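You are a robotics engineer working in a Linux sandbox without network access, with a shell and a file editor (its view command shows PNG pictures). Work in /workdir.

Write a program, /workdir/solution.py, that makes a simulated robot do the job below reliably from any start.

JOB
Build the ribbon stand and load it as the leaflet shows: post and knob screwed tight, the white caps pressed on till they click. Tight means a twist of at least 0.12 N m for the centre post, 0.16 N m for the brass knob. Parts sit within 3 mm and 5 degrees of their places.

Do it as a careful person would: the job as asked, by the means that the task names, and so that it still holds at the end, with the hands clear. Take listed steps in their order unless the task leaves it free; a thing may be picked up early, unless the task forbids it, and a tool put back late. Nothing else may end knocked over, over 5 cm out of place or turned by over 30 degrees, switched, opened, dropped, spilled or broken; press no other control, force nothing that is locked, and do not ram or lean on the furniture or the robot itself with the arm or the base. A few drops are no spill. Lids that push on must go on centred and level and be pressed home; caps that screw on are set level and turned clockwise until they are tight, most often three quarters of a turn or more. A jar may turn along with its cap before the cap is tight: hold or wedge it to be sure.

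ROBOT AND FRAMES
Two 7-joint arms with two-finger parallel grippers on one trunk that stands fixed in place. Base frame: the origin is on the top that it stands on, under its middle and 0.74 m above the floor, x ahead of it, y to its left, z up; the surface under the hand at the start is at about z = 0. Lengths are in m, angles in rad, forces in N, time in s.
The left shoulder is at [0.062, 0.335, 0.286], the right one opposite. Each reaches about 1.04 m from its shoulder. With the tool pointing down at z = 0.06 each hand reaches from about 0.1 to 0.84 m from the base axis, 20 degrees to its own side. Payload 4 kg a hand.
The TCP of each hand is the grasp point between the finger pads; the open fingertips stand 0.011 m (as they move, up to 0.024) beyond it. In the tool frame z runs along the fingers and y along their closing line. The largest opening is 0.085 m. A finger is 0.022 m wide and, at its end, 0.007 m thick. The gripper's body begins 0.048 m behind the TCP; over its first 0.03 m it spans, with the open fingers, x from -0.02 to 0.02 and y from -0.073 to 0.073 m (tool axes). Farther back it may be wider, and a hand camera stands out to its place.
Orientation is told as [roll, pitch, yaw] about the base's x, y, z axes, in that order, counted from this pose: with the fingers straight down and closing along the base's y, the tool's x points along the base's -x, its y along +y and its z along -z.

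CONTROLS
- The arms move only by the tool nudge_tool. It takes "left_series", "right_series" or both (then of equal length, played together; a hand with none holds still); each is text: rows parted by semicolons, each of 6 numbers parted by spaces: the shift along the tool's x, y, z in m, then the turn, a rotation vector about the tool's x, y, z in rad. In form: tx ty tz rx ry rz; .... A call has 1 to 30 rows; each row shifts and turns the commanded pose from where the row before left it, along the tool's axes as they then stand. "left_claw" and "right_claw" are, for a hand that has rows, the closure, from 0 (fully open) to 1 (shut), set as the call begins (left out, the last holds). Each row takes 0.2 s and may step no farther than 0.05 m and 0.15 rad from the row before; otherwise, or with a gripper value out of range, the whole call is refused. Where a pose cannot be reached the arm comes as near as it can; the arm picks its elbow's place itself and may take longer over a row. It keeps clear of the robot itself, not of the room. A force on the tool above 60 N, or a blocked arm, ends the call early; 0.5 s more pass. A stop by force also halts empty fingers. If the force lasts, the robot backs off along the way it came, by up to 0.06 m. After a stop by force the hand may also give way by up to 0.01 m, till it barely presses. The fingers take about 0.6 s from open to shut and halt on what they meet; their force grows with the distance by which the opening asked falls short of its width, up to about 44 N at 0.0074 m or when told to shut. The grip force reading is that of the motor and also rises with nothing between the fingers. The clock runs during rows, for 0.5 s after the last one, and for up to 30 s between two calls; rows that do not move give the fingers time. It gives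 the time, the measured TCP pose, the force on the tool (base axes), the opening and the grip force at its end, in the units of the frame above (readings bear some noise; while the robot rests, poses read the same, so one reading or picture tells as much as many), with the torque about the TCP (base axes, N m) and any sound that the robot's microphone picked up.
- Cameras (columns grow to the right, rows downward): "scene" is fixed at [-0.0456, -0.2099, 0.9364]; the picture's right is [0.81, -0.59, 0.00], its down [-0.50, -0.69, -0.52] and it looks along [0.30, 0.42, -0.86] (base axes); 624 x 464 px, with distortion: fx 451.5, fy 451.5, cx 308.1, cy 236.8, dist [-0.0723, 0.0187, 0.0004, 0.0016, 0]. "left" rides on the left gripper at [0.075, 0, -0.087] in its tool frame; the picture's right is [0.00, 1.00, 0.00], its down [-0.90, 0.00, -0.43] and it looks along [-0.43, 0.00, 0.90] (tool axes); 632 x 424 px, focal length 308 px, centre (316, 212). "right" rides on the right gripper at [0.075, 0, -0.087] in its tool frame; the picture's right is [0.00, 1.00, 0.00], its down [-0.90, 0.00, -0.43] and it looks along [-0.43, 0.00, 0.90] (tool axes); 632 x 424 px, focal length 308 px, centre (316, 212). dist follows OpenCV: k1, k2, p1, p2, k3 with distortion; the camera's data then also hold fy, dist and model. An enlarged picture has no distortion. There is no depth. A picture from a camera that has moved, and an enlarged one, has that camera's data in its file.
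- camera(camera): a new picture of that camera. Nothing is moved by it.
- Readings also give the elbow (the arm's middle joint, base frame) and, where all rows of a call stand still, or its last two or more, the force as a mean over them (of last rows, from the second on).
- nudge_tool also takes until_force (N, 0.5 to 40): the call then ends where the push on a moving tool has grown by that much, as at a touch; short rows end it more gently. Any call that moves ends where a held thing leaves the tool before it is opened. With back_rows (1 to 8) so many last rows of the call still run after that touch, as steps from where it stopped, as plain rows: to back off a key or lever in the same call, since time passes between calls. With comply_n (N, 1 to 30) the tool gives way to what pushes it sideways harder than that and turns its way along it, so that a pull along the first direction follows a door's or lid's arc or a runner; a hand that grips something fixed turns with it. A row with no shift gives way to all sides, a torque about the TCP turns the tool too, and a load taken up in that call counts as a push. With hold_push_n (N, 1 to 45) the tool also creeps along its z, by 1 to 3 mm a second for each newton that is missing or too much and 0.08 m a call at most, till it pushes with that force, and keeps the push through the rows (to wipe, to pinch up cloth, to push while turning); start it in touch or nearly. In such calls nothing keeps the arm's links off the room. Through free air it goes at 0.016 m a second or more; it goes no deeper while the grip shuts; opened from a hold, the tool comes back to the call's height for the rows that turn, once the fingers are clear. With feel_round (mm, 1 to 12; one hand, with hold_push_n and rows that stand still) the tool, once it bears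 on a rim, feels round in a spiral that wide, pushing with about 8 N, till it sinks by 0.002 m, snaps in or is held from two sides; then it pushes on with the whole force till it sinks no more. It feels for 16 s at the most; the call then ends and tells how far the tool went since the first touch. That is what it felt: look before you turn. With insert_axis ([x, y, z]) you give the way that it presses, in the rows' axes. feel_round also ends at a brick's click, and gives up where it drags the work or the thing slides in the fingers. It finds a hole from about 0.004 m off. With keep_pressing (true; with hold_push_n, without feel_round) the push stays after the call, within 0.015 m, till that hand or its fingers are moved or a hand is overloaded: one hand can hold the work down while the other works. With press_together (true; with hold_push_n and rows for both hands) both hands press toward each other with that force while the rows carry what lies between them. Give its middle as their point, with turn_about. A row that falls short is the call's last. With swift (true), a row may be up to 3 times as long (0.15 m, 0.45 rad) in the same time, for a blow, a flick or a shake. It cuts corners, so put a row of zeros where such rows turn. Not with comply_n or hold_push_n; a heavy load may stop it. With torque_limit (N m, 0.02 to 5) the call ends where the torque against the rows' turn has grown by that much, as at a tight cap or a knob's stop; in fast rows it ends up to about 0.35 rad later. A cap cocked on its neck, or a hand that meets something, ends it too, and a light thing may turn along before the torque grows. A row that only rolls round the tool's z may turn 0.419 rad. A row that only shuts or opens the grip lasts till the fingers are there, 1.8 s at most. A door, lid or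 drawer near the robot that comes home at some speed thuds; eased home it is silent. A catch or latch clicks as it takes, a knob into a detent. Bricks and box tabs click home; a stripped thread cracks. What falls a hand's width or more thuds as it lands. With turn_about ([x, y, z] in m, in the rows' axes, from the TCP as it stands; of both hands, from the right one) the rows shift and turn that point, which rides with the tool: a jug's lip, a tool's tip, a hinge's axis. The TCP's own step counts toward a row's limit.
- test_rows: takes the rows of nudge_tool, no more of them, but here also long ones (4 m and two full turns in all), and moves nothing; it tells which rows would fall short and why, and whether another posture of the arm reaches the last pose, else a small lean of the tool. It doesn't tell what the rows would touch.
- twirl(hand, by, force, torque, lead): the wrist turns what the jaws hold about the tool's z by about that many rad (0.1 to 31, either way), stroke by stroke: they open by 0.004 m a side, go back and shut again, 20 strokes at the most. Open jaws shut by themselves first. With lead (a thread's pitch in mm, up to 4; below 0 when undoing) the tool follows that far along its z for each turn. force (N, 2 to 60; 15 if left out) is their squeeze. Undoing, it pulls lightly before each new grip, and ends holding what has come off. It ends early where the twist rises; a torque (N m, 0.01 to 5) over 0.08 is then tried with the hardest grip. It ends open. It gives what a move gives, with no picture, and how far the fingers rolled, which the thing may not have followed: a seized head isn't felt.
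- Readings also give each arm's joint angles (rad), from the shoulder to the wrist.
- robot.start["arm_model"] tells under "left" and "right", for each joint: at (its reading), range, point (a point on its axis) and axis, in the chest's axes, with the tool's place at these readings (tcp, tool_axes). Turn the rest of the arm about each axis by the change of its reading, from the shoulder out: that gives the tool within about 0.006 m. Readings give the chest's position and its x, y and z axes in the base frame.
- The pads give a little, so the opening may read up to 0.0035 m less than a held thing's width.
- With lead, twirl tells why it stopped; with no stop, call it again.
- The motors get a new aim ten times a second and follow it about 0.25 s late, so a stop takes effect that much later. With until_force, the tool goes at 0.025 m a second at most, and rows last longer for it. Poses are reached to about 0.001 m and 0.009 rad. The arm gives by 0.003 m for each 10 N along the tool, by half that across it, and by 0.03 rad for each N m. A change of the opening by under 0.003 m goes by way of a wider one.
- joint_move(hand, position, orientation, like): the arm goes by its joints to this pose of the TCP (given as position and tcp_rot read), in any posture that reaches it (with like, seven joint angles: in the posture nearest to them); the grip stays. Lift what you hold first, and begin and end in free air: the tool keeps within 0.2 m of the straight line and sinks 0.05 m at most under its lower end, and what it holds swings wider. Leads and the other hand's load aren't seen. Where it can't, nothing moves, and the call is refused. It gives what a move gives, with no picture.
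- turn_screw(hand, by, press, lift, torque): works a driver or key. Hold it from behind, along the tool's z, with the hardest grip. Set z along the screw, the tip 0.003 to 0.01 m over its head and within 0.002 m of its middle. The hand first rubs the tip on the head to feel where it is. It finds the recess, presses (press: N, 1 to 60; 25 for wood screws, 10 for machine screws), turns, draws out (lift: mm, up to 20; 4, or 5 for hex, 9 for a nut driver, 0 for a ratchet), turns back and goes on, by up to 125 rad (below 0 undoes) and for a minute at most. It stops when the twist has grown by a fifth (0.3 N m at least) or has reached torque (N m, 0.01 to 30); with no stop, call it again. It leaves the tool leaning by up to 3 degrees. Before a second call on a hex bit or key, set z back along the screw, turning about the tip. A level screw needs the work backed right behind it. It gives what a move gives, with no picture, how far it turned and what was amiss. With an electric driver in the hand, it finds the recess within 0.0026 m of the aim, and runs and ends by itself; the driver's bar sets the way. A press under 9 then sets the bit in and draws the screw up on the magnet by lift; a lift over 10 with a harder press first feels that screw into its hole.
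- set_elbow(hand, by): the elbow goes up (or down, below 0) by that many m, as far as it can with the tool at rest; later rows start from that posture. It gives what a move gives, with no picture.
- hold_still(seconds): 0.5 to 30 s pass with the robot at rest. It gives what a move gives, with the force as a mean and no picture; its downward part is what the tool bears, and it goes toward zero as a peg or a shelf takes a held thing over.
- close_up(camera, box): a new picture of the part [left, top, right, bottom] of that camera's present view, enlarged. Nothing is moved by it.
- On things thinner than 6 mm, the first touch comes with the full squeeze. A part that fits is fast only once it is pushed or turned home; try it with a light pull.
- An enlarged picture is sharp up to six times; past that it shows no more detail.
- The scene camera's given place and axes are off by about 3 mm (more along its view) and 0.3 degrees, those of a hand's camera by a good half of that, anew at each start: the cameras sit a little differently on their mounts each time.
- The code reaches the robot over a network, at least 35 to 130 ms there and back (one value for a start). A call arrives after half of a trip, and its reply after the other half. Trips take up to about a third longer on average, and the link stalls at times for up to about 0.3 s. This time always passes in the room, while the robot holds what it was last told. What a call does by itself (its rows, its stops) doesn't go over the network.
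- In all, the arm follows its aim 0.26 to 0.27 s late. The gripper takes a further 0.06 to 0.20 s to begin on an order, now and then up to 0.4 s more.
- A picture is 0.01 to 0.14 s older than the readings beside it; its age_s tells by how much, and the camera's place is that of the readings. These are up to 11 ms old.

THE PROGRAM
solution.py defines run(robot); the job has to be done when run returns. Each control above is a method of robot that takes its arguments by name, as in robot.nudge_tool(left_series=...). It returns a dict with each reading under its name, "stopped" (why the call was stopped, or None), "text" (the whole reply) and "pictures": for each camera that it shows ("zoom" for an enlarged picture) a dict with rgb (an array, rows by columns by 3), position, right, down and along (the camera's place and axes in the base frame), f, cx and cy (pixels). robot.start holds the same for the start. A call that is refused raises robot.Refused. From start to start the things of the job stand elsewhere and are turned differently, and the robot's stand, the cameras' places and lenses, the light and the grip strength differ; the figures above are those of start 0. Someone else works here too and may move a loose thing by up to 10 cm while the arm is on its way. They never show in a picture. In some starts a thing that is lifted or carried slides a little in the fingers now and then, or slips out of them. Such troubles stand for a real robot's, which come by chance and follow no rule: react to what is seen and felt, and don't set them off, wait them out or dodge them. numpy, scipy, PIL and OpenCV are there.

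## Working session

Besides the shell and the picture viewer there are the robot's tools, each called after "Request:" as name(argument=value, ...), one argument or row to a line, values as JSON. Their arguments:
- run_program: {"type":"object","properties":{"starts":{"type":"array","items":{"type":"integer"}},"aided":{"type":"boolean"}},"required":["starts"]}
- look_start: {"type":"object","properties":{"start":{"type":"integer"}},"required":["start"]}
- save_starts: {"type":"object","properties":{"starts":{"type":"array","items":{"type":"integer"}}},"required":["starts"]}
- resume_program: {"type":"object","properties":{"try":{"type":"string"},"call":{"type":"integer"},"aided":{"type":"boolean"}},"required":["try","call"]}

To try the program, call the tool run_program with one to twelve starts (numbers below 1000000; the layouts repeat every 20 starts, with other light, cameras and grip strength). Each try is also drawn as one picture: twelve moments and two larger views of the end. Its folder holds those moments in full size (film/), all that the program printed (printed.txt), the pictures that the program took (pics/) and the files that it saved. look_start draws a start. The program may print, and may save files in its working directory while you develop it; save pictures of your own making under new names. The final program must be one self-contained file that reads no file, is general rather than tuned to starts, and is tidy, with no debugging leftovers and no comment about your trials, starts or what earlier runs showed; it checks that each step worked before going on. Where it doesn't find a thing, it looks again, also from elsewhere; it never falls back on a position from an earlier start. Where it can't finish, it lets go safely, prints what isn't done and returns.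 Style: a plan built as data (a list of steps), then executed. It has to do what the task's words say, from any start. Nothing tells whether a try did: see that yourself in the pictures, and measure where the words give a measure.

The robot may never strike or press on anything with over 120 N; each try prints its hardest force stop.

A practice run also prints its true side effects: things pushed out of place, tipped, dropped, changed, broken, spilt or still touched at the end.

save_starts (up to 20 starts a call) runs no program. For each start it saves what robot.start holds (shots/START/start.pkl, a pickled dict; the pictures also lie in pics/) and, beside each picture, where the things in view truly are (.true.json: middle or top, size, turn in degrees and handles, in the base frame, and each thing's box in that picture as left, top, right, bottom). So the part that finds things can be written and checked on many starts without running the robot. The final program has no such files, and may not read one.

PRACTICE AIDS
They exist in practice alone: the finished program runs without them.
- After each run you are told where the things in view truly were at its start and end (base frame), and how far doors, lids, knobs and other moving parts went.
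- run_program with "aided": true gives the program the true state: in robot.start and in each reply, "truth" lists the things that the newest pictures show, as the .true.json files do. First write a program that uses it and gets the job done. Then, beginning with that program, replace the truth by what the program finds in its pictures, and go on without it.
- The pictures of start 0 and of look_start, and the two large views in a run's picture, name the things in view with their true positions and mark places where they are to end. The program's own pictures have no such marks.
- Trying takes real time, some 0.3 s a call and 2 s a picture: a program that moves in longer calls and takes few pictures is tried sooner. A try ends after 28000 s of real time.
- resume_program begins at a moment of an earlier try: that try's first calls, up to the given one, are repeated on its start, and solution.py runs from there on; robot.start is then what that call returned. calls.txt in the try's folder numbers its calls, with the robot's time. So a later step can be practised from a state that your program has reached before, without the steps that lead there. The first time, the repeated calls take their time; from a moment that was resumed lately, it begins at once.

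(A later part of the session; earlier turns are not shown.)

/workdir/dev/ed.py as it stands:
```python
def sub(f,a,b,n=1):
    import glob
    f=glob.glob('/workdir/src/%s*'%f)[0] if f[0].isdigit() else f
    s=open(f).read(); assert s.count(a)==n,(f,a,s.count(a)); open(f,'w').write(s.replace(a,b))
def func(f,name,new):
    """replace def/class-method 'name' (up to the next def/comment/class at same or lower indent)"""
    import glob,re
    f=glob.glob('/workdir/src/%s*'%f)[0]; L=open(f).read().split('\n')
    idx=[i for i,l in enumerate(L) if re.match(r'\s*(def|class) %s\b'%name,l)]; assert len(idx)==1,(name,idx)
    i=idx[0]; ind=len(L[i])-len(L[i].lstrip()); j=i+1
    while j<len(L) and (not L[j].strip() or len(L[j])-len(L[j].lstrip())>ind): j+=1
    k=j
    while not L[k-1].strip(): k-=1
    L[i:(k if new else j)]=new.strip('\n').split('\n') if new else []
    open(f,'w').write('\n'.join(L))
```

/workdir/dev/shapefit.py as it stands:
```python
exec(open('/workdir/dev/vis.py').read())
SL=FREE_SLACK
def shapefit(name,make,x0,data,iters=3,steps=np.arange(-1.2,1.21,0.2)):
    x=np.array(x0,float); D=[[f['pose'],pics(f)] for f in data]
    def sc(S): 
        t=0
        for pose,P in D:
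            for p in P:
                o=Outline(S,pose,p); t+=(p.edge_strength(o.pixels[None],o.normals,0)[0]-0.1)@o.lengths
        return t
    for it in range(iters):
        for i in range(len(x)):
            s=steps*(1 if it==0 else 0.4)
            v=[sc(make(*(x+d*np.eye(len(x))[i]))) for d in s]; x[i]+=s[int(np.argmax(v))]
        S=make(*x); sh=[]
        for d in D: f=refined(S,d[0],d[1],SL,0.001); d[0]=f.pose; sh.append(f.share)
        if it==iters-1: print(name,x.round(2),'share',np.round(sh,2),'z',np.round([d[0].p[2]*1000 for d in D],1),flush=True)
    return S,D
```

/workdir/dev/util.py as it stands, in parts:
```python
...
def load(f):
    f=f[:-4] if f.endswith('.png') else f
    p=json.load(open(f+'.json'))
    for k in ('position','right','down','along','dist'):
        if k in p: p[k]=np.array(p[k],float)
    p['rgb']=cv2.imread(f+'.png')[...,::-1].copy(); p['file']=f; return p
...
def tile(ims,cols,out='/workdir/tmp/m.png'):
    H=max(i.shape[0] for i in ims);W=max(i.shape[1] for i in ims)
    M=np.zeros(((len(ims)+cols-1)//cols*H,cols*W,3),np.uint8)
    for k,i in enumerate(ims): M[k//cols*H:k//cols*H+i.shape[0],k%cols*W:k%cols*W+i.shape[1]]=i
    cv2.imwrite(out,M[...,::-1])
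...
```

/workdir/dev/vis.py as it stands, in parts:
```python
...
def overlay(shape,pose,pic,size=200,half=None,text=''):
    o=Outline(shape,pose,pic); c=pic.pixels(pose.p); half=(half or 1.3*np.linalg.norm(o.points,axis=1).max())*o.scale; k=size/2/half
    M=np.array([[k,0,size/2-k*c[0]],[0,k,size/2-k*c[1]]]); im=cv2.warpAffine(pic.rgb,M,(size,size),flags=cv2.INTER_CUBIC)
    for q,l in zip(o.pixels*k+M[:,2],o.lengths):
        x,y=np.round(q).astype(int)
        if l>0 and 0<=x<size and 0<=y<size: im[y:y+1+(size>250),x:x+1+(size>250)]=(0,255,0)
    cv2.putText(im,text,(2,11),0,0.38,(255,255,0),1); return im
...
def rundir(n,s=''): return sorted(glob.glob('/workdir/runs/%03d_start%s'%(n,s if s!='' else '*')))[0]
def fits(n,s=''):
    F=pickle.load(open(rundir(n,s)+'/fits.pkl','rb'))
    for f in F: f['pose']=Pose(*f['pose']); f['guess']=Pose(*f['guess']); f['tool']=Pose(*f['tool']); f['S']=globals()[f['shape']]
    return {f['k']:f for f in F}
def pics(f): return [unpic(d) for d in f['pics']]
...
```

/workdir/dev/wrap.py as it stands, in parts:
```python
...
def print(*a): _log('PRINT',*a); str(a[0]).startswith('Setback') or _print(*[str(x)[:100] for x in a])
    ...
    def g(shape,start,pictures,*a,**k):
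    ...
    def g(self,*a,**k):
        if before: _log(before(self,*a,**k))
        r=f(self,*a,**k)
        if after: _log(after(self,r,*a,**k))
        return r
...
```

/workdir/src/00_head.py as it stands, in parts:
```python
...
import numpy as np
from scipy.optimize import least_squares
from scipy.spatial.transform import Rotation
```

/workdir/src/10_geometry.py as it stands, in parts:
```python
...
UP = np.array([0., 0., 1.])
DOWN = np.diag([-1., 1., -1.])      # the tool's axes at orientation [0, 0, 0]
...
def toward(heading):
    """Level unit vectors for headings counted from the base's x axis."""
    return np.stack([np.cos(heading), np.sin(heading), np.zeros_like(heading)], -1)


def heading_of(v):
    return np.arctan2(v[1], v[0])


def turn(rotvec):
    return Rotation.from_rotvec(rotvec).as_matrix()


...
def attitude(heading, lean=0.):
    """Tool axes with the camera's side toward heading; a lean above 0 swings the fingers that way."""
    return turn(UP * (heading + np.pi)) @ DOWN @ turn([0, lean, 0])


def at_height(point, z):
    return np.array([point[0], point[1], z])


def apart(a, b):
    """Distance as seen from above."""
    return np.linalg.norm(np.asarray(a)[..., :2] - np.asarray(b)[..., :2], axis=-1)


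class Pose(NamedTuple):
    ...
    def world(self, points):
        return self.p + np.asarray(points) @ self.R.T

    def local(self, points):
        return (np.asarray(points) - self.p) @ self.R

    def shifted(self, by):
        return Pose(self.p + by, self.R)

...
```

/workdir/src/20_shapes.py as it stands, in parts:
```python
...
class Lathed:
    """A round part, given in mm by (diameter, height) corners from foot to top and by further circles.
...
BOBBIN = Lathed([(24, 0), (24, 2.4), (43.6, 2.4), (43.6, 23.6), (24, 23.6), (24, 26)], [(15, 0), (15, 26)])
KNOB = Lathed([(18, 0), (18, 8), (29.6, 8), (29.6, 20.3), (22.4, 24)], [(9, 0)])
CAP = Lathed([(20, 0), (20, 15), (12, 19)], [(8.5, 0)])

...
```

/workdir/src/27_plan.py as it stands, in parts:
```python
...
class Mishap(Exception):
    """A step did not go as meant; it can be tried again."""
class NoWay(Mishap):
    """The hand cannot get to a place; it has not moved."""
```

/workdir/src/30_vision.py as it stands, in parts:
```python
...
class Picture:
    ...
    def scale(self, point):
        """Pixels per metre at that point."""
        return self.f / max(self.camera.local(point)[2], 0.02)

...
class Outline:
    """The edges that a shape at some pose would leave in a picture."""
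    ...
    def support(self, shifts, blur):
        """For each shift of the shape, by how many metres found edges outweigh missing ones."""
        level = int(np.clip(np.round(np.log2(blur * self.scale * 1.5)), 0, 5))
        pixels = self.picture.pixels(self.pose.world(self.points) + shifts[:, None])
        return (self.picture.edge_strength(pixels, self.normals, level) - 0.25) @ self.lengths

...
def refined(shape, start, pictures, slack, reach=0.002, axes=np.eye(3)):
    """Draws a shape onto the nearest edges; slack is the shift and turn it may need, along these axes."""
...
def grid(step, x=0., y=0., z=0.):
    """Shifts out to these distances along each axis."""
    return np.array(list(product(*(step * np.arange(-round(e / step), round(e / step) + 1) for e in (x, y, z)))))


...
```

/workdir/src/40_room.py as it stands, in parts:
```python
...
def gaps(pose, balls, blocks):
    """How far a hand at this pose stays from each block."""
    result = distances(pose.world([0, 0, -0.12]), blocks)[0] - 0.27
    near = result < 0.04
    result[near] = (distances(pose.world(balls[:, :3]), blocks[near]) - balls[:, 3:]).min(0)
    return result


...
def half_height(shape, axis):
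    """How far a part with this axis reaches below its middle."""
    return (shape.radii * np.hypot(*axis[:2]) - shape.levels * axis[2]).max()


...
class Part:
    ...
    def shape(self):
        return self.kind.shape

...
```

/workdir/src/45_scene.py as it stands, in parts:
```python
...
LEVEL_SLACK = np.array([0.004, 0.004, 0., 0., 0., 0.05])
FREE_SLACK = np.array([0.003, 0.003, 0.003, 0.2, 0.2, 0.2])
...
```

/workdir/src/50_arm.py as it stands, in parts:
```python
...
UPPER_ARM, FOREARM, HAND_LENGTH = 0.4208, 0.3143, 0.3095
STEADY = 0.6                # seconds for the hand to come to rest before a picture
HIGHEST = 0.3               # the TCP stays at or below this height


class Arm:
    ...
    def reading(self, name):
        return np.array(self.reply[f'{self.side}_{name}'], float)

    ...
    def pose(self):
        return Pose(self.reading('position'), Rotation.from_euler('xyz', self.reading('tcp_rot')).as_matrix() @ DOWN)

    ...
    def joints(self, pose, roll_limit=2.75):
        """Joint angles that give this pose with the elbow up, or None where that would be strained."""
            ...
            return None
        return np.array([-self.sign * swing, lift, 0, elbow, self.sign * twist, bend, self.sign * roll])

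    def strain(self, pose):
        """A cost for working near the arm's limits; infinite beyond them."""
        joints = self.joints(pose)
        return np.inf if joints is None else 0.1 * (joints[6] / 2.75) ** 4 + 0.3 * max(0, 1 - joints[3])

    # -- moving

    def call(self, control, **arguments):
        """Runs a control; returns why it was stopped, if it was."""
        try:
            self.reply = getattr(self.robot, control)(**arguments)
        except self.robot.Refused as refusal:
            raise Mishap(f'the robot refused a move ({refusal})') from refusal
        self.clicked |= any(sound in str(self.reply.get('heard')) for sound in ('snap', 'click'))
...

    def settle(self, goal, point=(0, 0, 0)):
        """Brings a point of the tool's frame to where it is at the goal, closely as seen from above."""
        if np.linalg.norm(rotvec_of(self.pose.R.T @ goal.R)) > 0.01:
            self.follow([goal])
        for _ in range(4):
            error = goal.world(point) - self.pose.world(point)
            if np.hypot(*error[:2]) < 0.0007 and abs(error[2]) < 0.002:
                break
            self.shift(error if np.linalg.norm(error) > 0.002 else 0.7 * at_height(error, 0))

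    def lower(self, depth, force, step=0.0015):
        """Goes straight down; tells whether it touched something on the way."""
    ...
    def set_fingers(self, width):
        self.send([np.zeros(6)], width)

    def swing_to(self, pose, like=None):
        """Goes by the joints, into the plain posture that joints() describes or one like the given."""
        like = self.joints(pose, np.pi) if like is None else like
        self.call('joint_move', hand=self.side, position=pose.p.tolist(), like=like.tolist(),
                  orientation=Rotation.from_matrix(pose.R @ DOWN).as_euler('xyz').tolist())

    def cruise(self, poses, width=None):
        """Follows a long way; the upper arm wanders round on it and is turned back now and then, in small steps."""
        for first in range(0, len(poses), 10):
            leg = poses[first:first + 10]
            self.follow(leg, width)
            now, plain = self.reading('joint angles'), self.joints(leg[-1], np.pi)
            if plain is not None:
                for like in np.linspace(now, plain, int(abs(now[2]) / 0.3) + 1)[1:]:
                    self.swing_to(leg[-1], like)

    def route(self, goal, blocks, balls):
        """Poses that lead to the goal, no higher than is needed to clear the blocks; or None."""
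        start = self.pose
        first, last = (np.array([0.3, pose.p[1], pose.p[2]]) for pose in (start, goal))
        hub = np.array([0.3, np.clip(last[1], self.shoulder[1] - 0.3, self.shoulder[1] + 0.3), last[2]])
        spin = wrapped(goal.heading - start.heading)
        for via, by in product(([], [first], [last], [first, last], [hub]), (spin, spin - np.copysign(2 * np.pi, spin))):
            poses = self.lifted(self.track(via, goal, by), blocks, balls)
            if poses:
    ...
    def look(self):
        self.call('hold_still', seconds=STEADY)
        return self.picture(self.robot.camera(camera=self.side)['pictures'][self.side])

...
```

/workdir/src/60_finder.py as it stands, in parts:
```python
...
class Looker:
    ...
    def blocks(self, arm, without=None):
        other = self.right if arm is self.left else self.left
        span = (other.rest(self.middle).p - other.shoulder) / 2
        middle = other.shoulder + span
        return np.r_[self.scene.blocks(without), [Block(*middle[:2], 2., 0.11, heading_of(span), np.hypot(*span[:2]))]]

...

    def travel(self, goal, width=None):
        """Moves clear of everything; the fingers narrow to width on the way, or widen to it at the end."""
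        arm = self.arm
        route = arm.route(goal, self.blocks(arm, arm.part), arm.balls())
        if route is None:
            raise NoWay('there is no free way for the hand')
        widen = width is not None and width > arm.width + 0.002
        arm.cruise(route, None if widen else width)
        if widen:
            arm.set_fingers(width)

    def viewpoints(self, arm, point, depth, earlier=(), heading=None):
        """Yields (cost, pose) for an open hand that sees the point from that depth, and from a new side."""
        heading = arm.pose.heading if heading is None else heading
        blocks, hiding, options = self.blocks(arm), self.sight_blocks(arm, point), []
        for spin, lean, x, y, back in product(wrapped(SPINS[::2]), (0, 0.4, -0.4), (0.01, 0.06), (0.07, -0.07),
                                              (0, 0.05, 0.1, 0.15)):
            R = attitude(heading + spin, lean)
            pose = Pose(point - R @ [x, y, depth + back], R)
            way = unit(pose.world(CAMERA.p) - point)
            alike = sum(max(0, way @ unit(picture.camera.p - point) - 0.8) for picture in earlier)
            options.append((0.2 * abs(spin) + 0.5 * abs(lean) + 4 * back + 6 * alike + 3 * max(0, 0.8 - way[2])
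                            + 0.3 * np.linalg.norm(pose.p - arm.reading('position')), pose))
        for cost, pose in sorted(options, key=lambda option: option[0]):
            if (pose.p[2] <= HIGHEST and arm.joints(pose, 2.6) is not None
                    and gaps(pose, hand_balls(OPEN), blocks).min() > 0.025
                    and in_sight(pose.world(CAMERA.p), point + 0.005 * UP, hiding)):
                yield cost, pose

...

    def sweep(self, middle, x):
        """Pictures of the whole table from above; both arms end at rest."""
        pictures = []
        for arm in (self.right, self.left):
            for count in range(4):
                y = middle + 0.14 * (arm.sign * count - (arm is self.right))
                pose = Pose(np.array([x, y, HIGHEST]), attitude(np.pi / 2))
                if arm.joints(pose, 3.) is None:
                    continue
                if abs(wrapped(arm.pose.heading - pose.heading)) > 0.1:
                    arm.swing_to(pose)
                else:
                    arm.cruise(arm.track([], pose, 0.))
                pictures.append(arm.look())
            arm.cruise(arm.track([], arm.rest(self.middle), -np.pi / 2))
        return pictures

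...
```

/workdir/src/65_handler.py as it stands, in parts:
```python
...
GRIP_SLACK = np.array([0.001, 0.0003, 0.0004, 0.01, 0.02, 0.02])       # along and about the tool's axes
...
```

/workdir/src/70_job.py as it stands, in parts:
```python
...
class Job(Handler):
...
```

View /workdir/tmp/m.png

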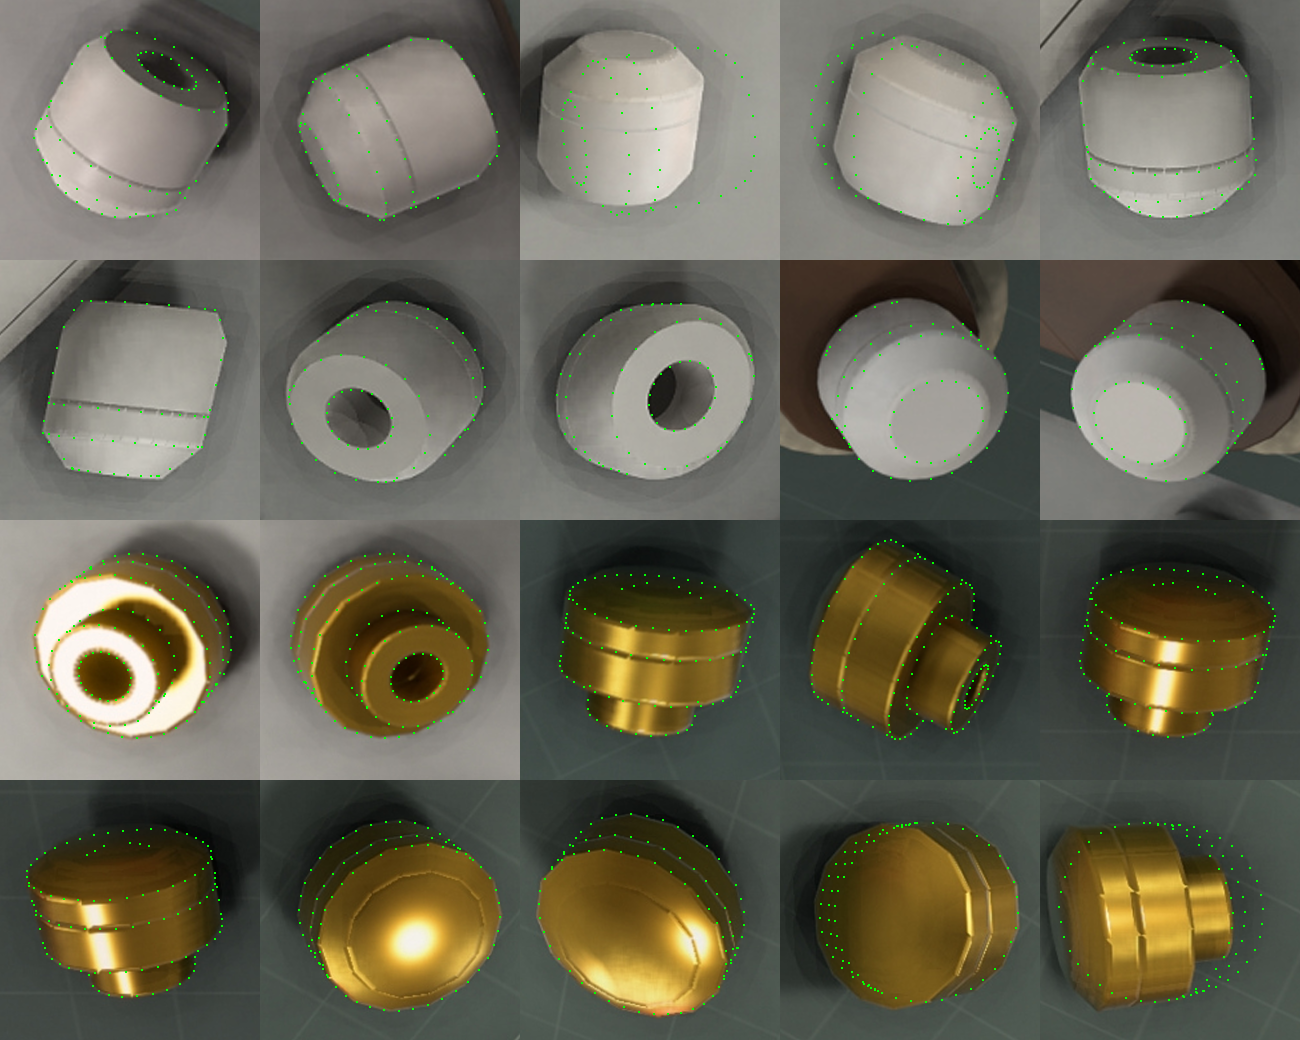

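```bash
cd /workdir; cat > tmp/e.py <<'E'
exec(open('/workdir/dev/ed.py').read())
sub('20','''(29.6, 20.3), (22.4, 24)], [(9, 0)])''','''(29.6, 20.9), (22.4, 24)], [(8.6, 0), (29.6, 16)])''')
sub('20','''CAP = Lathed([(20, 0), (20, 15), (12, 19)], [(8.5, 0)])''','''CAP = Lathed([(16.6, 0), (19.8, 3.6), (19.8, 15.2), (11, 19)], [(7.7, 0), (19.8, 11.7)], blunt=[1])''')
E
python tmp/e.py; cat > dev/c3.py <<'E'
exec(open('/workdir/dev/shapefit.py').read())
ims=[]
for s,k,fl in ((15,10,0),(15,158,0.007)):
    f=fits(23,s)[k]; P=pics(f); S=f['S']; out=[]
    for h in np.arange(32)*np.pi/16:
        R=turn(toward(h)*np.pi/2); g=Pose(at_height(f['pose'].p,fl+half_height(S,R[:,2])-0.0007),R)
        sh=grid(0.002,0.02,0.02); sup=sum(Outline(S,g,p).support(sh,0.0011) for p in P); g1=g.shifted(sh[sup.argmax()])
        r=refined(S,g1,P,FREE_SLACK,0.0022)
        sh2=grid(0.001,0.02,0.02); sup2=sum(Outline(S,g,p).support(sh2,0.0006) for p in P); g2=g.shifted(sh2[sup2.argmax()])
        r2=refined(S,g2,P,FREE_SLACK,0.0012)
        out.append((max(r.share,r2.share),h,sup.max(),sh[sup.argmax()][:2],r.share,sup2.max(),sh2[sup2.argmax()][:2],r2.share,r if r.share>r2.share else r2))
    out.sort(key=lambda o:-o[0]); print([round(p.scale(f['pose'].p)) for p in P])
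    for o in out[:6]: print('h %.2f  rough %.4f %s -> %.2f | fine %.4f %s -> %.2f'%o[1:8],o[8].pose.p)
    ims+=[overlay(S,out[0][8].pose,p,300) for p in P]
tile(ims,4)
E
python dev/c3.py
```

```text
[4459, 4456]
h 5.69  rough 0.0461 [-0.002 -0.002] -> 0.43 | fine 0.0376 [-0.004  0.   ] -> 0.30 [0.3915 0.4816 0.0086]
h 5.50  rough 0.0432 [-0.002 -0.002] -> 0.42 | fine 0.0341 [-0.001 -0.003] -> 0.42 [0.3915 0.4816 0.0087]
h 5.30  rough 0.0270 [-0.002 -0.002] -> 0.40 | fine 0.0004 [-0.002 -0.002] -> 0.42 [0.3915 0.4816 0.0087]
h 0.79  rough 0.1230 [ 0.    -0.002] -> 0.33 | fine 0.0823 [ 0.002 -0.002] -> 0.38 [0.3944 0.4817 0.0088]
h 0.59  rough 0.1169 [ 0.002 -0.002] -> 0.36 | fine 0.0647 [ 0.002 -0.002] -> 0.36 [0.3946 0.4819 0.0083]
h 0.98  rough 0.1178 [0. 0.] -> 0.32 | fine 0.0735 [ 0.002 -0.002] -> 0.35 [0.3943 0.482  0.0082]
[4472, 4473]
h 0.59  rough 0.1224 [-0.002  0.   ] -> 0.31 | fine 0.0806 [-0.002  0.   ] -> 0.31 [ 0.2922 -0.1957  0.0203]
h 0.79  rough 0.1255 [-0.002  0.   ] -> 0.31 | fine 0.0803 [-0.002  0.   ] -> 0.31 [ 0.2917 -0.1959  0.021 ]
h 0.39  rough 0.0901 [0. 0.] -> 0.28 | fine 0.0552 [-0.001  0.   ] -> 0.28 [ 0.2927 -0.195   0.0205]
h 3.93  rough 0.0923 [ 0.002 -0.006] -> 0.21 | fine 0.0353 [ 0.003 -0.006] -> 0.25 [ 0.2976 -0.2014  0.0204]
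h 3.73  rough 0.0984 [ 0.002 -0.006] -> 0.24 | fine 0.0556 [ 0.002 -0.006] -> 0.25 [ 0.2959 -0.2017  0.0214]
h 3.53  rough 0.0756 [ 0.002 -0.006] -> 0.22 | fine 0.0359 [ 0.002 -0.007] -> 0.23 [ 0.2961 -0.2022  0.0206]
```

View /workdir/tmp/m.png

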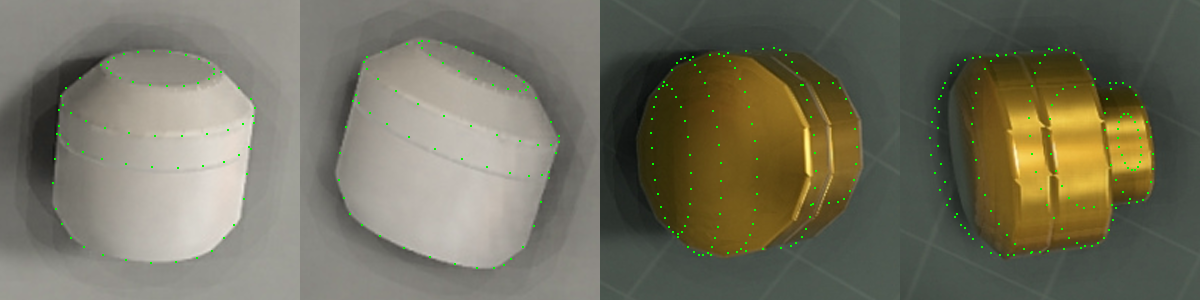

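```bash
cd /workdir; cat > dev/c4.py <<'E'
exec(open('/workdir/dev/vis.py').read())
import collections
D=collections.defaultdict(list)
for s in (0,2,3,8,9,15,18,19):
    F=fits(23,s)
    for k,f in F.items():
        w=f['who'].split('<')[0]
        if w=='inspect' and F.get(k-1,{}).get('who')==f['who'] and np.allclose(F[k-1]['pose'].p,f['guess'].p) or w in('pick_up',) or (w=='check_grip' and F[k-1]['who']!=f['who']):
            sh=f['share']
            if f['shape'] in('CAP','KNOB'):
                sl={'inspect':FREE_SLACK,'pick_up':LEVEL_SLACK+[0,0,0.002,0,0,0],'check_grip':GRIP_SLACK*[1,1,4,1,1,1]}[w]
                sh=refined(f['S'],f['pose'],pics(f),sl,0.0015,f['tool'].R if w=='check_grip' else np.eye(3)).share
            st=pickle.load(open(rundir(23,s)+'/states.pkl','rb')); b=list(st.values())[0]['base'][0]
            mounted=w=='inspect' and apart(f['pose'].p,b)<0.07
            D[f['shape'],w+('M' if mounted else '')].append(round(float(sh),2))
for k in sorted(D):
    v=sorted(D[k]); print(k,len(v),v[:9],'med',v[len(v)//2],'max',v[-1])
E
python dev/c4.py
```

```text
('BOBBIN', 'check_grip') 17 [0.45, 0.46, 0.47, 0.49, 0.51, 0.52, 0.52, 0.52, 0.53] med 0.53 max 0.59
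('BOBBIN', 'inspect') 17 [0.53, 0.55, 0.56, 0.58, 0.59, 0.61, 0.62, 0.62, 0.63] med 0.63 max 0.73
('BOBBIN', 'inspectM') 17 [0.46, 0.49, 0.5, 0.51, 0.52, 0.52, 0.53, 0.53, 0.54] med 0.54 max 0.59
('BOBBIN', 'pick_up') 17 [0.47, 0.53, 0.54, 0.56, 0.56, 0.56, 0.57, 0.58, 0.59] med 0.59 max 0.67
('CAP', 'check_grip') 9 [0.25, 0.28, 0.29, 0.3, 0.3, 0.31, 0.32, 0.32, 0.4] med 0.3 max 0.4
('CAP', 'inspect') 28 [0.31, 0.32, 0.45, 0.47, 0.48, 0.51, 0.52, 0.53, 0.54] med 0.55 max 0.61
('CAP', 'inspectM') 91 [0.44, 0.44, 0.44, 0.44, 0.45, 0.46, 0.46, 0.46, 0.46] med 0.5 max 0.55
('CAP', 'pick_up') 5 [0.44, 0.51, 0.53, 0.55, 0.55] med 0.53 max 0.55
('KNOB', 'check_grip') 24 [0.08, 0.13, 0.14, 0.15, 0.18, 0.19, 0.21, 0.22, 0.22] med 0.25 max 0.55
('KNOB', 'inspect') 20 [0.27, 0.27, 0.27, 0.29, 0.3, 0.3, 0.3, 0.31, 0.32] med 0.51 max 0.62
('KNOB', 'inspectM') 4 [0.15, 0.49, 0.51, 0.53] med 0.51 max 0.53
('KNOB', 'pick_up') 20 [0.19, 0.2, 0.24, 0.25, 0.26, 0.27, 0.28, 0.31, 0.33] med 0.5 max 0.62
('PEG', 'check_grip') 22 [0.36, 0.37, 0.39, 0.39, 0.39, 0.39, 0.39, 0.4, 0.4] med 0.4 max 0.46
('PEG', 'inspect') 32 [0.28, 0.35, 0.37, 0.38, 0.38, 0.38, 0.38, 0.39, 0.39] med 0.4 max 0.74
('PEG', 'inspectM') 20 [0.37, 0.37, 0.38, 0.39, 0.4, 0.41, 0.41, 0.41, 0.42] med 0.42 max 0.46
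('PEG', 'pick_up') 25 [0.1, 0.2, 0.22, 0.35, 0.37, 0.4, 0.4, 0.4, 0.41] med 0.42 max 0.71
('PLATE', 'check_grip') 11 [0.47, 0.49, 0.5, 0.5, 0.51, 0.51, 0.52, 0.53, 0.53] med 0.51 max 0.55
('PLATE', 'inspect') 8 [0.62, 0.63, 0.64, 0.64, 0.65, 0.66, 0.67, 0.68] med 0.65 max 0.68
('PLATE', 'inspectM') 5 [0.47, 0.49, 0.51, 0.52, 0.53] med 0.51 max 0.53
('PLATE', 'pick_up') 8 [0.56, 0.57, 0.61, 0.63, 0.68, 0.68, 0.69, 0.69] med 0.68 max 0.69
('POST', 'check_grip') 9 [0.11, 0.17, 0.32, 0.43, 0.43, 0.47, 0.49, 0.49, 0.53] med 0.43 max 0.53
('POST', 'inspect') 19 [0.52, 0.52, 0.53, 0.53, 0.54, 0.54, 0.54, 0.55, 0.56] med 0.56 max 0.63
('POST', 'inspectM') 8 [0.05, 0.5, 0.51, 0.54, 0.55, 0.56, 0.57, 0.57] med 0.55 max 0.57
('POST', 'pick_up') 8 [0.54, 0.54, 0.55, 0.56, 0.57, 0.57, 0.58, 0.58] med 0.57 max 0.58
('SPOOL', 'check_grip') 17 [-0.02, 0.54, 0.54, 0.55, 0.55, 0.56, 0.56, 0.56, 0.58] med 0.58 max 0.65
('SPOOL', 'inspect') 16 [0.58, 0.62, 0.63, 0.64, 0.64, 0.65, 0.66, 0.67, 0.67] med 0.67 max 0.73
('SPOOL', 'inspectM') 19 [0.53, 0.56, 0.57, 0.57, 0.58, 0.58, 0.58, 0.59, 0.59] med 0.59 max 0.68
('SPOOL', 'pick_up') 17 [0.48, 0.57, 0.58, 0.62, 0.62, 0.62, 0.62, 0.63, 0.63] med 0.63 max 0.73
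('TAPE', 'check_grip') 16 [0.4, 0.65, 0.67, 0.67, 0.68, 0.69, 0.69, 0.7, 0.71] med 0.71 max 0.75
('TAPE', 'inspect') 29 [0.65, 0.66, 0.66, 0.67, 0.68, 0.68, 0.69, 0.7, 0.71] med 0.72 max 0.82
('TAPE', 'inspectM') 16 [0.55, 0.55, 0.55, 0.56, 0.58, 0.59, 0.59, 0.6, 0.6] med 0.6 max 0.7
('TAPE', 'pick_up') 16 [0.65, 0.67, 0.69, 0.69, 0.7, 0.71, 0.71, 0.72, 0.73] med 0.73 max 0.82
```

```bash
cd /workdir; cat > dev/c5.py <<'E'
exec(open('/workdir/dev/vis.py').read())
ims=[]
for s in (0,2,3,8,9,15,18,19):
    F=fits(23,s); n=0
    for k,f in F.items():
        w=f['who'].split('<')[0]
        if w=='check_grip' and F[k-1]['who']!=f['who']:
            if f['shape']=='CAP' and n<2:
                n+=1
                r=refined(f['S'],f['guess'],pics(f),GRIP_SLACK*[1,1,4,1,1,1],0.0015,f['tool'].R); print(s,k,f['tool'].local(r.pose.p),f['tool'].local(f['guess'].p),round(r.share,2))
                ims.append(overlay(f['S'],r.pose,pics(f)[0],330,0.022,'%d %d'%(s,k)))
            elif f['shape'] in('SPOOL','TAPE') and f['share']<0.45:
                ims.append(overlay(f['S'],F[k+1]['pose'],pics(f)[0],330,None,'%d %d %.2f'%(s,k,F[k+1]['share'])))
tile(ims,4)
E
python dev/c5.py
```

```text
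0 156 [ 0.0002 -0.      0.0181] [ 0.0002 -0.      0.0186] 0.28
0 192 [0.0007 0.0001 0.0192] [ 0.0007 -0.      0.0189] 0.39
2 139 [-0.0005  0.0001  0.0178] [-0.0001  0.      0.0179] 0.24
9 176 [ 0.0006 -0.      0.0182] [0.0004 0.     0.0176] 0.29
9 179 [ 0.0006 -0.0001  0.0182] [ 0.0002 -0.      0.0177] 0.3
```

View /workdir/tmp/m.png

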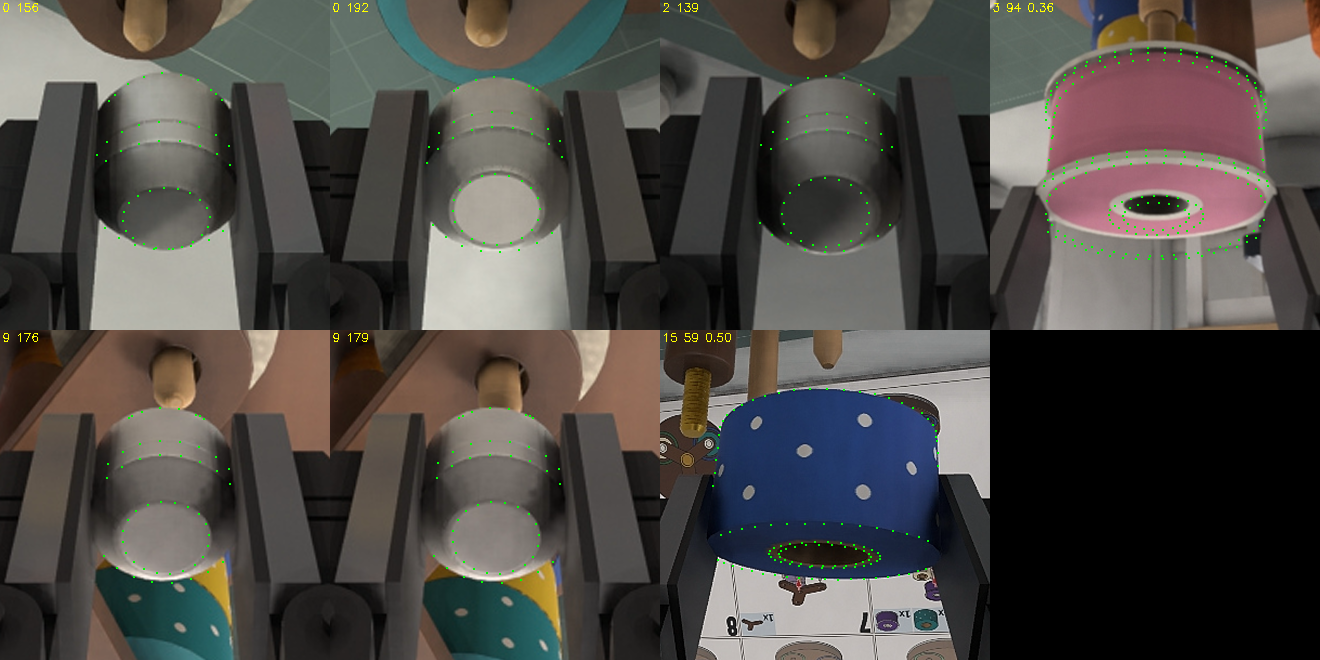

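```bash
cd /workdir; cp -r src src_v23; cat dev/e2.py | head -40; python - <<'E'
import pickle,numpy as np
s=pickle.load(open('/workdir/shots/18/start.pkl','rb'))
print(s['arm_model']['left']['range'])
E
cat dev/sum.sh dev/lg.sh; ls runs | tail -12; grep -n "TWIST" runs/023_start3/log.txt | head -8
```

```text
def _run(robot):
    job=Job(robot); L,R=job.arms
    R.swing_to(R.rest(job.middle))
    for arm,other in ((L,R),(R,L)):
      for z in (0.24,0.13):
        for y in (0.15,0.05,-0.05,-0.15):
            arm.swing_to(Pose(np.array([0.3,y*arm.sign,z]),attitude(-0.7*arm.sign)))
            for x in (0.25,0.22,0.19,0.16,0.13):
                p=Pose(np.array([x,y*arm.sign,z]),attitude(-0.7*arm.sign))
                if arm.joints(p) is None: continue
                try: arm.swing_to(p); r='ok'
                except Mishap as m: r=str(m)
                _log('T',arm.side,p.p,r[:20],arm.reading('joint angles').round(2),arm.joints(p).round(2),arm.reading('elbow').round(3))
                if r!='ok' or abs(arm.reading('joint angles')[2])>0.2: break
      arm.swing_to(Pose(np.array([0.3,0,0.28]),attitude(0.)))
      arm.swing_to(arm.rest(job.middle))
[[-3.05433, 3.05433], [-2.19911, 2.19911], [-3.05433, 3.05433], [0.03491, 2.53073], [-3.05433, 3.05433], [-2.04204, 2.04204], [-3.05433, 3.05433]]
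#!/bin/bash
for d in /workdir/runs/$(printf %03d $1)_*; do echo "## $(basename $d)"; grep -E "PRINT|STOPPED|END|Error|TWIST|HEARD" $d/log.txt | grep -vE "rose to the torque|Stopping" | cut -c1-${2:-150} | uniq -f2 -c | sed 's/^ *1 /  /; s/PRINT Setback://'; done
#!/bin/bash
# lg.sh run start from to [grep -v pattern]
awk -v a=$3 -v b=$4 '$1>=a && $1<=b' /workdir/runs/$(printf %03d $1)_start$2/log.txt | grep -vE "${5:-settle|travel|held was|inspect ->}" | sed -E 's/ +/ /g; s/^ ?([0-9]+) [0-9.]+ /\1 /; s/ sup [0-9.-]+//; s/\[ /[/g; s/ \]/]/g' | cut -c1-170
021_start3
021_start8
021_start9
022_start0
023_start0
023_start15
023_start18
023_start19
023_start2
023_start3
023_start8
023_start9
170: 259  510.5 TWIST right [-0.82 -0.63 -1.54  2.36 -0.57  0.46 -0.36]
171: 260  511.5 TWIST right [-0.83 -0.66 -1.5   2.36 -0.65  0.48 -0.27]
172: 261  512.4 TWIST right [-0.82 -0.66 -1.5   2.36 -0.65  0.48 -0.27]
```

View /workdir/shots/18/pics/000_scene.png

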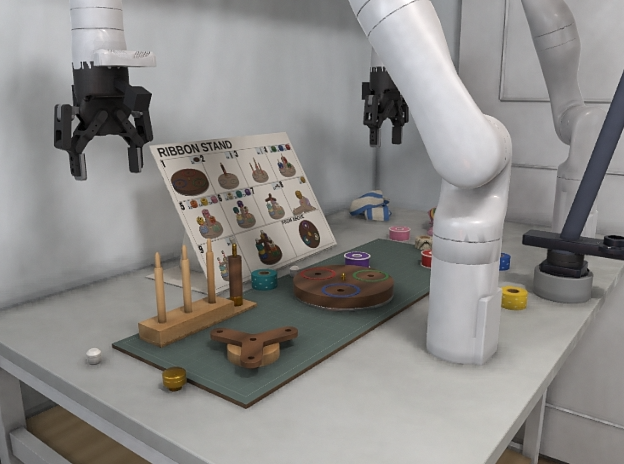

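```bash
cd /workdir; cat > tmp/e.py <<'E'
exec(open('/workdir/dev/ed.py').read())
sub('00','from scipy.optimize import least_squares\n','from scipy.optimize import least_squares\nfrom scipy.sparse.csgraph import dijkstra\n')
for n in ('cruise','track','lifted','route'): func('50',n,'')
sub('50','''HIGHEST = 0.3               # the TCP stays at or below this height
''','''HIGHEST = 0.3               # the TCP stays at or below this height
CLEARANCE = 0.015           # kept from all things on the way
''')
func('50','joints','''
    def posture(self, pose):
        """The plain joint angles for this pose: the elbow up and the upper arm not twisted."""
        wrist = pose.world([0, 0, -HAND_LENGTH]) - self.shoulder
        reach, swing = np.linalg.norm(wrist), heading_of(wrist)
        elbow = np.arccos(np.clip((reach ** 2 - UPPER_ARM ** 2 - FOREARM ** 2) / (2 * UPPER_ARM * FOREARM), -1, 1))
        lift = np.arccos(wrist[2] / reach) - np.arctan2(FOREARM * np.sin(elbow), UPPER_ARM + FOREARM * np.cos(elbow))
        hand = (turn(UP * swing) @ turn([0, lift + elbow, 0])).T @ pose.R
        twist, bend, roll = heading_of(hand[:, 2]), np.arccos(min(hand[2, 2], 1)), -heading_of(hand[2])
        return np.array([-self.sign * swing, lift, 0, elbow, self.sign * twist, bend, self.sign * roll])

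    def poses_at(self, postures):
        """The hand's poses for a table of plain joint angles."""
        swing, lift, _, elbow, twist, bend, roll = (postures * [-self.sign, 1, 1, 1, self.sign, 1, self.sign]).T
        upper, fore = (Rotation.from_euler('ZY', np.c_[swing, pitch]) for pitch in (lift, lift + elbow))
        hand = fore * Rotation.from_euler('ZYZ', np.c_[twist, bend, roll + np.pi])
        places = self.shoulder + upper.apply(UP * UPPER_ARM) + fore.apply(UP * FOREARM) + hand.apply(UP * HAND_LENGTH)
        return list(map(Pose, places, hand.as_matrix()))

    def strain(self, pose):
        """A cost for working near the arm's limits; infinite beyond them."""
        swing, _, _, elbow, twist, bend, roll = np.abs(self.posture(pose))
        if swing > 2.2 or not 0.47 < elbow < 2.5 or twist > 1.9 or not 0.35 < bend < 1.95 or roll > 2.9:
            return np.inf
        return 0.1 * (roll / 2.75) ** 4 + 0.3 * max(0, 1 - elbow)

    def stopovers(self, end):
        """Poses above one end of a way, and farther out in the open, that the way may pass through."""
        outward = self.shoulder + 0.33 * toward(heading_of(end.p - self.shoulder))
        heights = [*np.arange(end.p[2] + 0.04, HIGHEST - 0.02, 0.05), HIGHEST]
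        poses = [Pose(at_height(end.p, z), end.R) for z in heights]
        poses += [Pose(at_height(place, z), attitude(end.heading))
                  for place in (end.p, outward, (0.3, end.p[1])) for z in (0.14, 0.22, HIGHEST)]
        return [pose for pose in poses if self.strain(pose) < np.inf]

    def route(self, goal, blocks, room):
        """Postures between which straight moves of the joints lead to the goal, with this room to spare; or None."""
        balls, ends = self.balls(), (self.pose, goal)
        postures = np.array([self.posture(pose) for pose in (*ends, *self.stopovers(ends[0]), *self.stopovers(goal))])
        at_ends = [(end, gaps(end, balls, blocks) - 0.002) for end in ends]
        wanted = np.min([gaps(end.shifted(2 * room * UP), balls, blocks) - 0.004 for end in ends], 0).clip(max=room)

        def is_clear(pose):
            allowed = [gap + 0.3 * np.linalg.norm(pose.p - end.p) for end, gap in at_ends]
            return (pose.world([0, 0, -HAND_LENGTH])[2] < HIGHEST + HAND_LENGTH + 0.02
                    and (gaps(pose, balls, blocks) >= np.min([wanted, *allowed], 0)).all())

        @lru_cache(None)
        def is_free(leg):
            poses = self.poses_at(np.linspace(*postures[list(leg)], int(lengths[leg] / 0.025) + 3)[1:-1])
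            return all(map(is_clear, poses[4::9] + poses))

        lengths = np.linalg.norm((postures[:, None] - postures) * [1, 1, 1, 1, 0.7, 0.7, 0.3], axis=2)
        costs = lengths + 0.15
        while True:
            to_go, onward = dijkstra(costs, indices=1, return_predecessors=True)
            if to_go[0] == np.inf:
                return None
            way = [0]
            while way[-1] != 1:
                way.append(onward[way[-1]])
            blocked = next((leg for leg in zip(way, way[1:]) if not is_free(leg)), None)
            if blocked is None:
                return postures[way]
            costs[blocked] = costs[blocked[::-1]] = np.inf
''')
func('50','strain','''XXX''') if 0 else None
s=open('/workdir/src/50_arm.py').read()
old=s[s.rindex('    def strain(self, pose):'):s.index('    # -- moving')]
open('/workdir/src/50_arm.py','w').write(s.replace(old,''))
func('50','swing_to','''
    def swing_to(self, pose, like=None):
        """Goes by the joints, into the plain posture or one like the given."""
        like = self.posture(pose) if like is None else like
        stopped = self.call('joint_move', hand=self.side, position=pose.p.tolist(), like=like.tolist(),
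                            orientation=Rotation.from_matrix(pose.R @ DOWN).as_euler('xyz').tolist())
        if stopped:
            raise Mishap(stopped)

    def untwist(self):
        """Turns the upper arm back, in small steps and with the hand in its place, where it has wandered round."""
        pose, now = self.pose, self.reading('joint angles')
        for like in np.linspace(now, self.posture(pose), int(abs(now[2]) / 0.3 + 0.7) + 1)[1:]:
            self.swing_to(pose, like)

    def swing_along(self, route, goal):
        """Passes through the postures of a route, in short moves that cannot stray from it."""
        self.untwist()
        stops = []
        for here, there in zip(route, route[1:]):
            stops += list(np.linspace(here, there, int((np.abs(there - here) / ([0.7] * 6 + [2.5])).max()) + 2)[1:])
        for pose, like in zip([*self.poses_at(np.array(stops))[:-1], goal], stops):
            self.swing_to(pose, like)
''')
func('50','settle','''
    def settle(self, goal, point=(0, 0, 0)):
        """Goes to a goal nearby so that a point of the tool's frame is closely in place, as seen from above."""
        aim = goal
        for _ in range(3):
            self.swing_to(aim, self.reading('joint angles'))
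            error = at_height(goal.world(point) - self.pose.world(point), 0)
            if np.linalg.norm(error) < 0.0007:
                break
            aim = aim.shifted(0.7 * error)
''')
func('60','travel','''
    def travel(self, goal, width=None):
        """Moves clear of everything; the fingers narrow to width before the move, or widen to it afterwards."""
        arm = self.arm
        sag = 0. if arm.part is None else 0.2 * arm.part.shape.height       # how far a held part may slide down
        routes = (arm.route(goal, self.blocks(arm, arm.part), room) for room in (CLEARANCE + sag, CLEARANCE / 2))
        route = next((route for route in routes if route is not None), None)
        if route is None:
            raise NoWay('there is no free way for the hand')
        if width is not None and width < arm.width - 0.002:
            arm.set_fingers(width)
            return self.travel(goal)
        arm.swing_along(route, goal)
        if width is not None and width > arm.width + 0.002:
            arm.set_fingers(width)
''')
sub('60','arm.joints(pose, 2.6) is not None','arm.strain(pose) < np.inf')
func('60','sweep','''
    def sweep(self, middle, x):
        """Pictures of the whole table from above; both arms end at rest."""
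        pictures = []
        for arm in (self.right, self.left):
            for count in range(4):
                y = middle + 0.14 * (arm.sign * count - (arm is self.right))
                pose = Pose(np.array([x, y, HIGHEST]), attitude(np.pi / 2))
                if arm.strain(pose) < np.inf:
                    arm.swing_along([arm.posture(arm.pose), arm.posture(pose)], pose)
                    pictures.append(arm.look())
            rest = arm.rest(self.middle)
            arm.swing_along([arm.posture(arm.pose), arm.posture(rest)], rest)
        return pictures
''')
E
python tmp/e.py; python dev/undef.py; cat > dev/p1.py <<'E'
exec(open('/workdir/dev/vis.py').read())
for s in list(range(20)):
    st=pickle.load(open('/workdir/shots/%d/start.pkl'%s,'rb'))
    class Rb: start=st
    j=Job(Rb); out=[]
    for arm in (j.right,j.left):
        o=[]; Q=[arm.posture(arm.pose)]
        for count in range(4):
            y=j.middle+0.14*(arm.sign*count-(arm is j.right)); pose=Pose(np.array([0.32,y,HIGHEST]),attitude(np.pi/2))
            o.append('%.1f%s'%(arm.posture(pose)[6],'' if arm.strain(pose)<np.inf else 'X')); 
            if arm.strain(pose)<np.inf: Q.append(arm.posture(pose))
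            e=arm.poses_at(arm.posture(pose)[None])[0]; assert arm.strain(pose)==np.inf or np.allclose(e.p,pose.p,atol=1e-6) and np.allclose(e.R,pose.R,atol=1e-6)
        Q.append(arm.posture(arm.rest(j.middle)))
        P=np.array([p.p for a,b in zip(Q,Q[1:]) for p in arm.poses_at(np.linspace(a,b,20))])
        out.append('%s q3 %.1f q7 %.1f/%.1f %s x%.2f-%.2f z%.2f-%.2f'%(arm.side[0],*arm.reading('joint angles')[[2,6]],Q[0][6],' '.join(o),P[:,0].min(),P[:,0].max(),P[:,2].min(),P[:,2].max()))
    print(s,' | '.join(out))
E
python dev/p1.py
```

```text
unused local half_x in rectangle
unused local half_y in rectangle
unused local eye in edges
unused local blunt in __init__
unused local arm in plate_loops
unused local z in lofted
unused local y0 in lofted
unused local y1 in lofted
unused local shape in judged
unused local pose in genexpr
unused local slack in best_fit
unused local axes in best_fit
unused local point in turned
unused local without in blocks
unused local colour in sightings
unused local pictures in find_parts
unused local reach in calibrate
unused local lift in putting_down
unused local pads in check_grip
unused globals {'run'}
unused methods {'lean'}
long lines [645, 713, 717, 1025, 1439, 1507, 1521]
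0 r q3 0.0 q7 2.3/2.3 0.5 0.7 1.0 1.5 x0.32-0.38 z0.27-0.30 | l q3 0.9 q7 -2.5/-2.7 -1.9 -1.4 -0.9 -0.7 x0.27-0.41 z0.28-0.30
1 r q3 0.0 q7 2.3/2.3 0.5 0.7 1.0 1.4 x0.32-0.45 z0.28-0.32 | l q3 0.7 q7 -2.6/-2.8 -1.8 -1.3 -0.9 -0.6 x0.27-0.42 z0.28-0.32
2 r q3 -0.9 q7 2.5/2.8 1.0 1.5 2.0 2.4 x0.27-0.42 z0.28-0.33 | l q3 -0.6 q7 2.5/2.6 -2.5 -2.3 -1.9 -1.4 x0.27-0.44 z0.28-0.31
3 r q3 -1.0 q7 2.5/2.9 1.0 1.5 2.0 2.4 x0.27-0.49 z0.27-0.30 | l q3 -0.6 q7 2.6/2.7 -2.5 -2.3 -1.9 -1.4 x0.27-0.43 z0.28-0.30
4 r q3 -0.0 q7 2.4/2.4 0.7 1.0 1.4 1.9 x0.32-0.37 z0.28-0.35 | l q3 -1.3 q7 2.6/3.1 -2.2 -1.8 -1.3 -0.9 x0.27-0.45 z0.28-0.30
5 r q3 -1.5 q7 2.4/3.1 1.2 1.7 2.1 2.4 x0.27-0.45 z0.28-0.32 | l q3 -0.7 q7 2.5/2.7 -2.6 -2.4 -2.0 -1.5 x0.27-0.44 z0.28-0.30
6 r q3 0.0 q7 2.3/2.3 0.5 0.7 0.9 1.4 x0.32-0.38 z0.28-0.34 | l q3 0.4 q7 -2.4/-2.5 -1.7 -1.2 -0.8 -0.6 x0.27-0.40 z0.28-0.30
7 r q3 0.0 q7 2.3/2.3 0.5 0.7 1.0 1.5 x0.32-0.38 z0.28-0.33 | l q3 0.8 q7 -2.6/-2.8 -1.9 -1.3 -0.9 -0.7 x0.27-0.44 z0.27-0.30
8 r q3 0.0 q7 2.3/2.3 0.5 0.7 0.9 1.4 x0.32-0.38 z0.28-0.34 | l q3 0.9 q7 -2.4/-2.7 -1.8 -1.2 -0.9 -0.6 x0.27-0.47 z0.28-0.33
9 r q3 -0.1 q7 2.4/2.4 0.6 0.8 1.2 1.7 x0.32-0.37 z0.28-0.31 | l q3 0.6 q7 -2.7/-2.9 -2.0 -1.5 -1.0 -0.7 x0.27-0.44 z0.27-0.30
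10 r q3 0.0 q7 2.3/2.3 0.6 0.8 1.2 1.7 x0.32-0.38 z0.28-0.35 | l q3 1.4 q7 2.7/-3.0 -2.1 -1.6 -1.1 -0.7 x0.27-0.39 z0.28-0.36
11 r q3 -0.1 q7 2.3/2.4 0.6 0.8 1.2 1.7 x0.32-0.38 z0.27-0.30 | l q3 1.1 q7 -2.5/-2.9 -2.0 -1.5 -1.0 -0.7 x0.27-0.43 z0.26-0.30
12 r q3 0.1 q7 2.3/2.3 0.5 0.6 0.9 1.3 x0.32-0.38 z0.28-0.35 | l q3 0.2 q7 -2.4/-2.5 -1.7 -1.1 -0.8 -0.6 x0.27-0.40 z0.28-0.32
13 r q3 -0.7 q7 2.4/2.7 0.9 1.3 1.8 2.2 x0.27-0.44 z0.28-0.31 | l q3 -0.7 q7 2.6/2.8 -2.4 -2.1 -1.6 -1.1 x0.27-0.42 z0.28-0.30
14 r q3 -0.0 q7 2.3/2.3 0.5 0.7 0.9 1.4 x0.32-0.38 z0.26-0.30 | l q3 0.4 q7 -2.5/-2.6 -1.8 -1.2 -0.9 -0.6 x0.27-0.40 z0.28-0.36
15 r q3 -0.6 q7 2.5/2.7 0.8 1.2 1.7 2.2 x0.29-0.44 z0.28-0.31 | l q3 -1.3 q7 2.5/2.8 -2.4 -2.1 -1.6 -1.1 x0.27-0.40 z0.28-0.34
16 r q3 0.0 q7 2.3/2.3 0.5 0.7 0.9 1.4 x0.32-0.38 z0.28-0.34 | l q3 0.6 q7 -2.4/-2.7 -1.8 -1.2 -0.9 -0.6 x0.27-0.47 z0.27-0.30
17 r q3 0.0 q7 2.3/2.3 0.5 0.7 0.9 1.4 x0.32-0.38 z0.28-0.31 | l q3 0.5 q7 -2.4/-2.6 -1.7 -1.2 -0.8 -0.6 x0.27-0.43 z0.28-0.32
18 r q3 -0.0 q7 2.3/2.3 0.5 0.7 0.9 1.3 x0.32-0.38 z0.26-0.30 | l q3 0.6 q7 -2.4/-2.6 -1.7 -1.2 -0.8 -0.6 x0.27-0.50 z0.25-0.30
19 r q3 0.0 q7 2.3/2.3 0.5 0.7 0.9 1.4 x0.32-0.38 z0.28-0.30 | l q3 0.5 q7 -2.5/-2.6 -1.8 -1.3 -0.9 -0.6 x0.27-0.40 z0.28-0.34
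```

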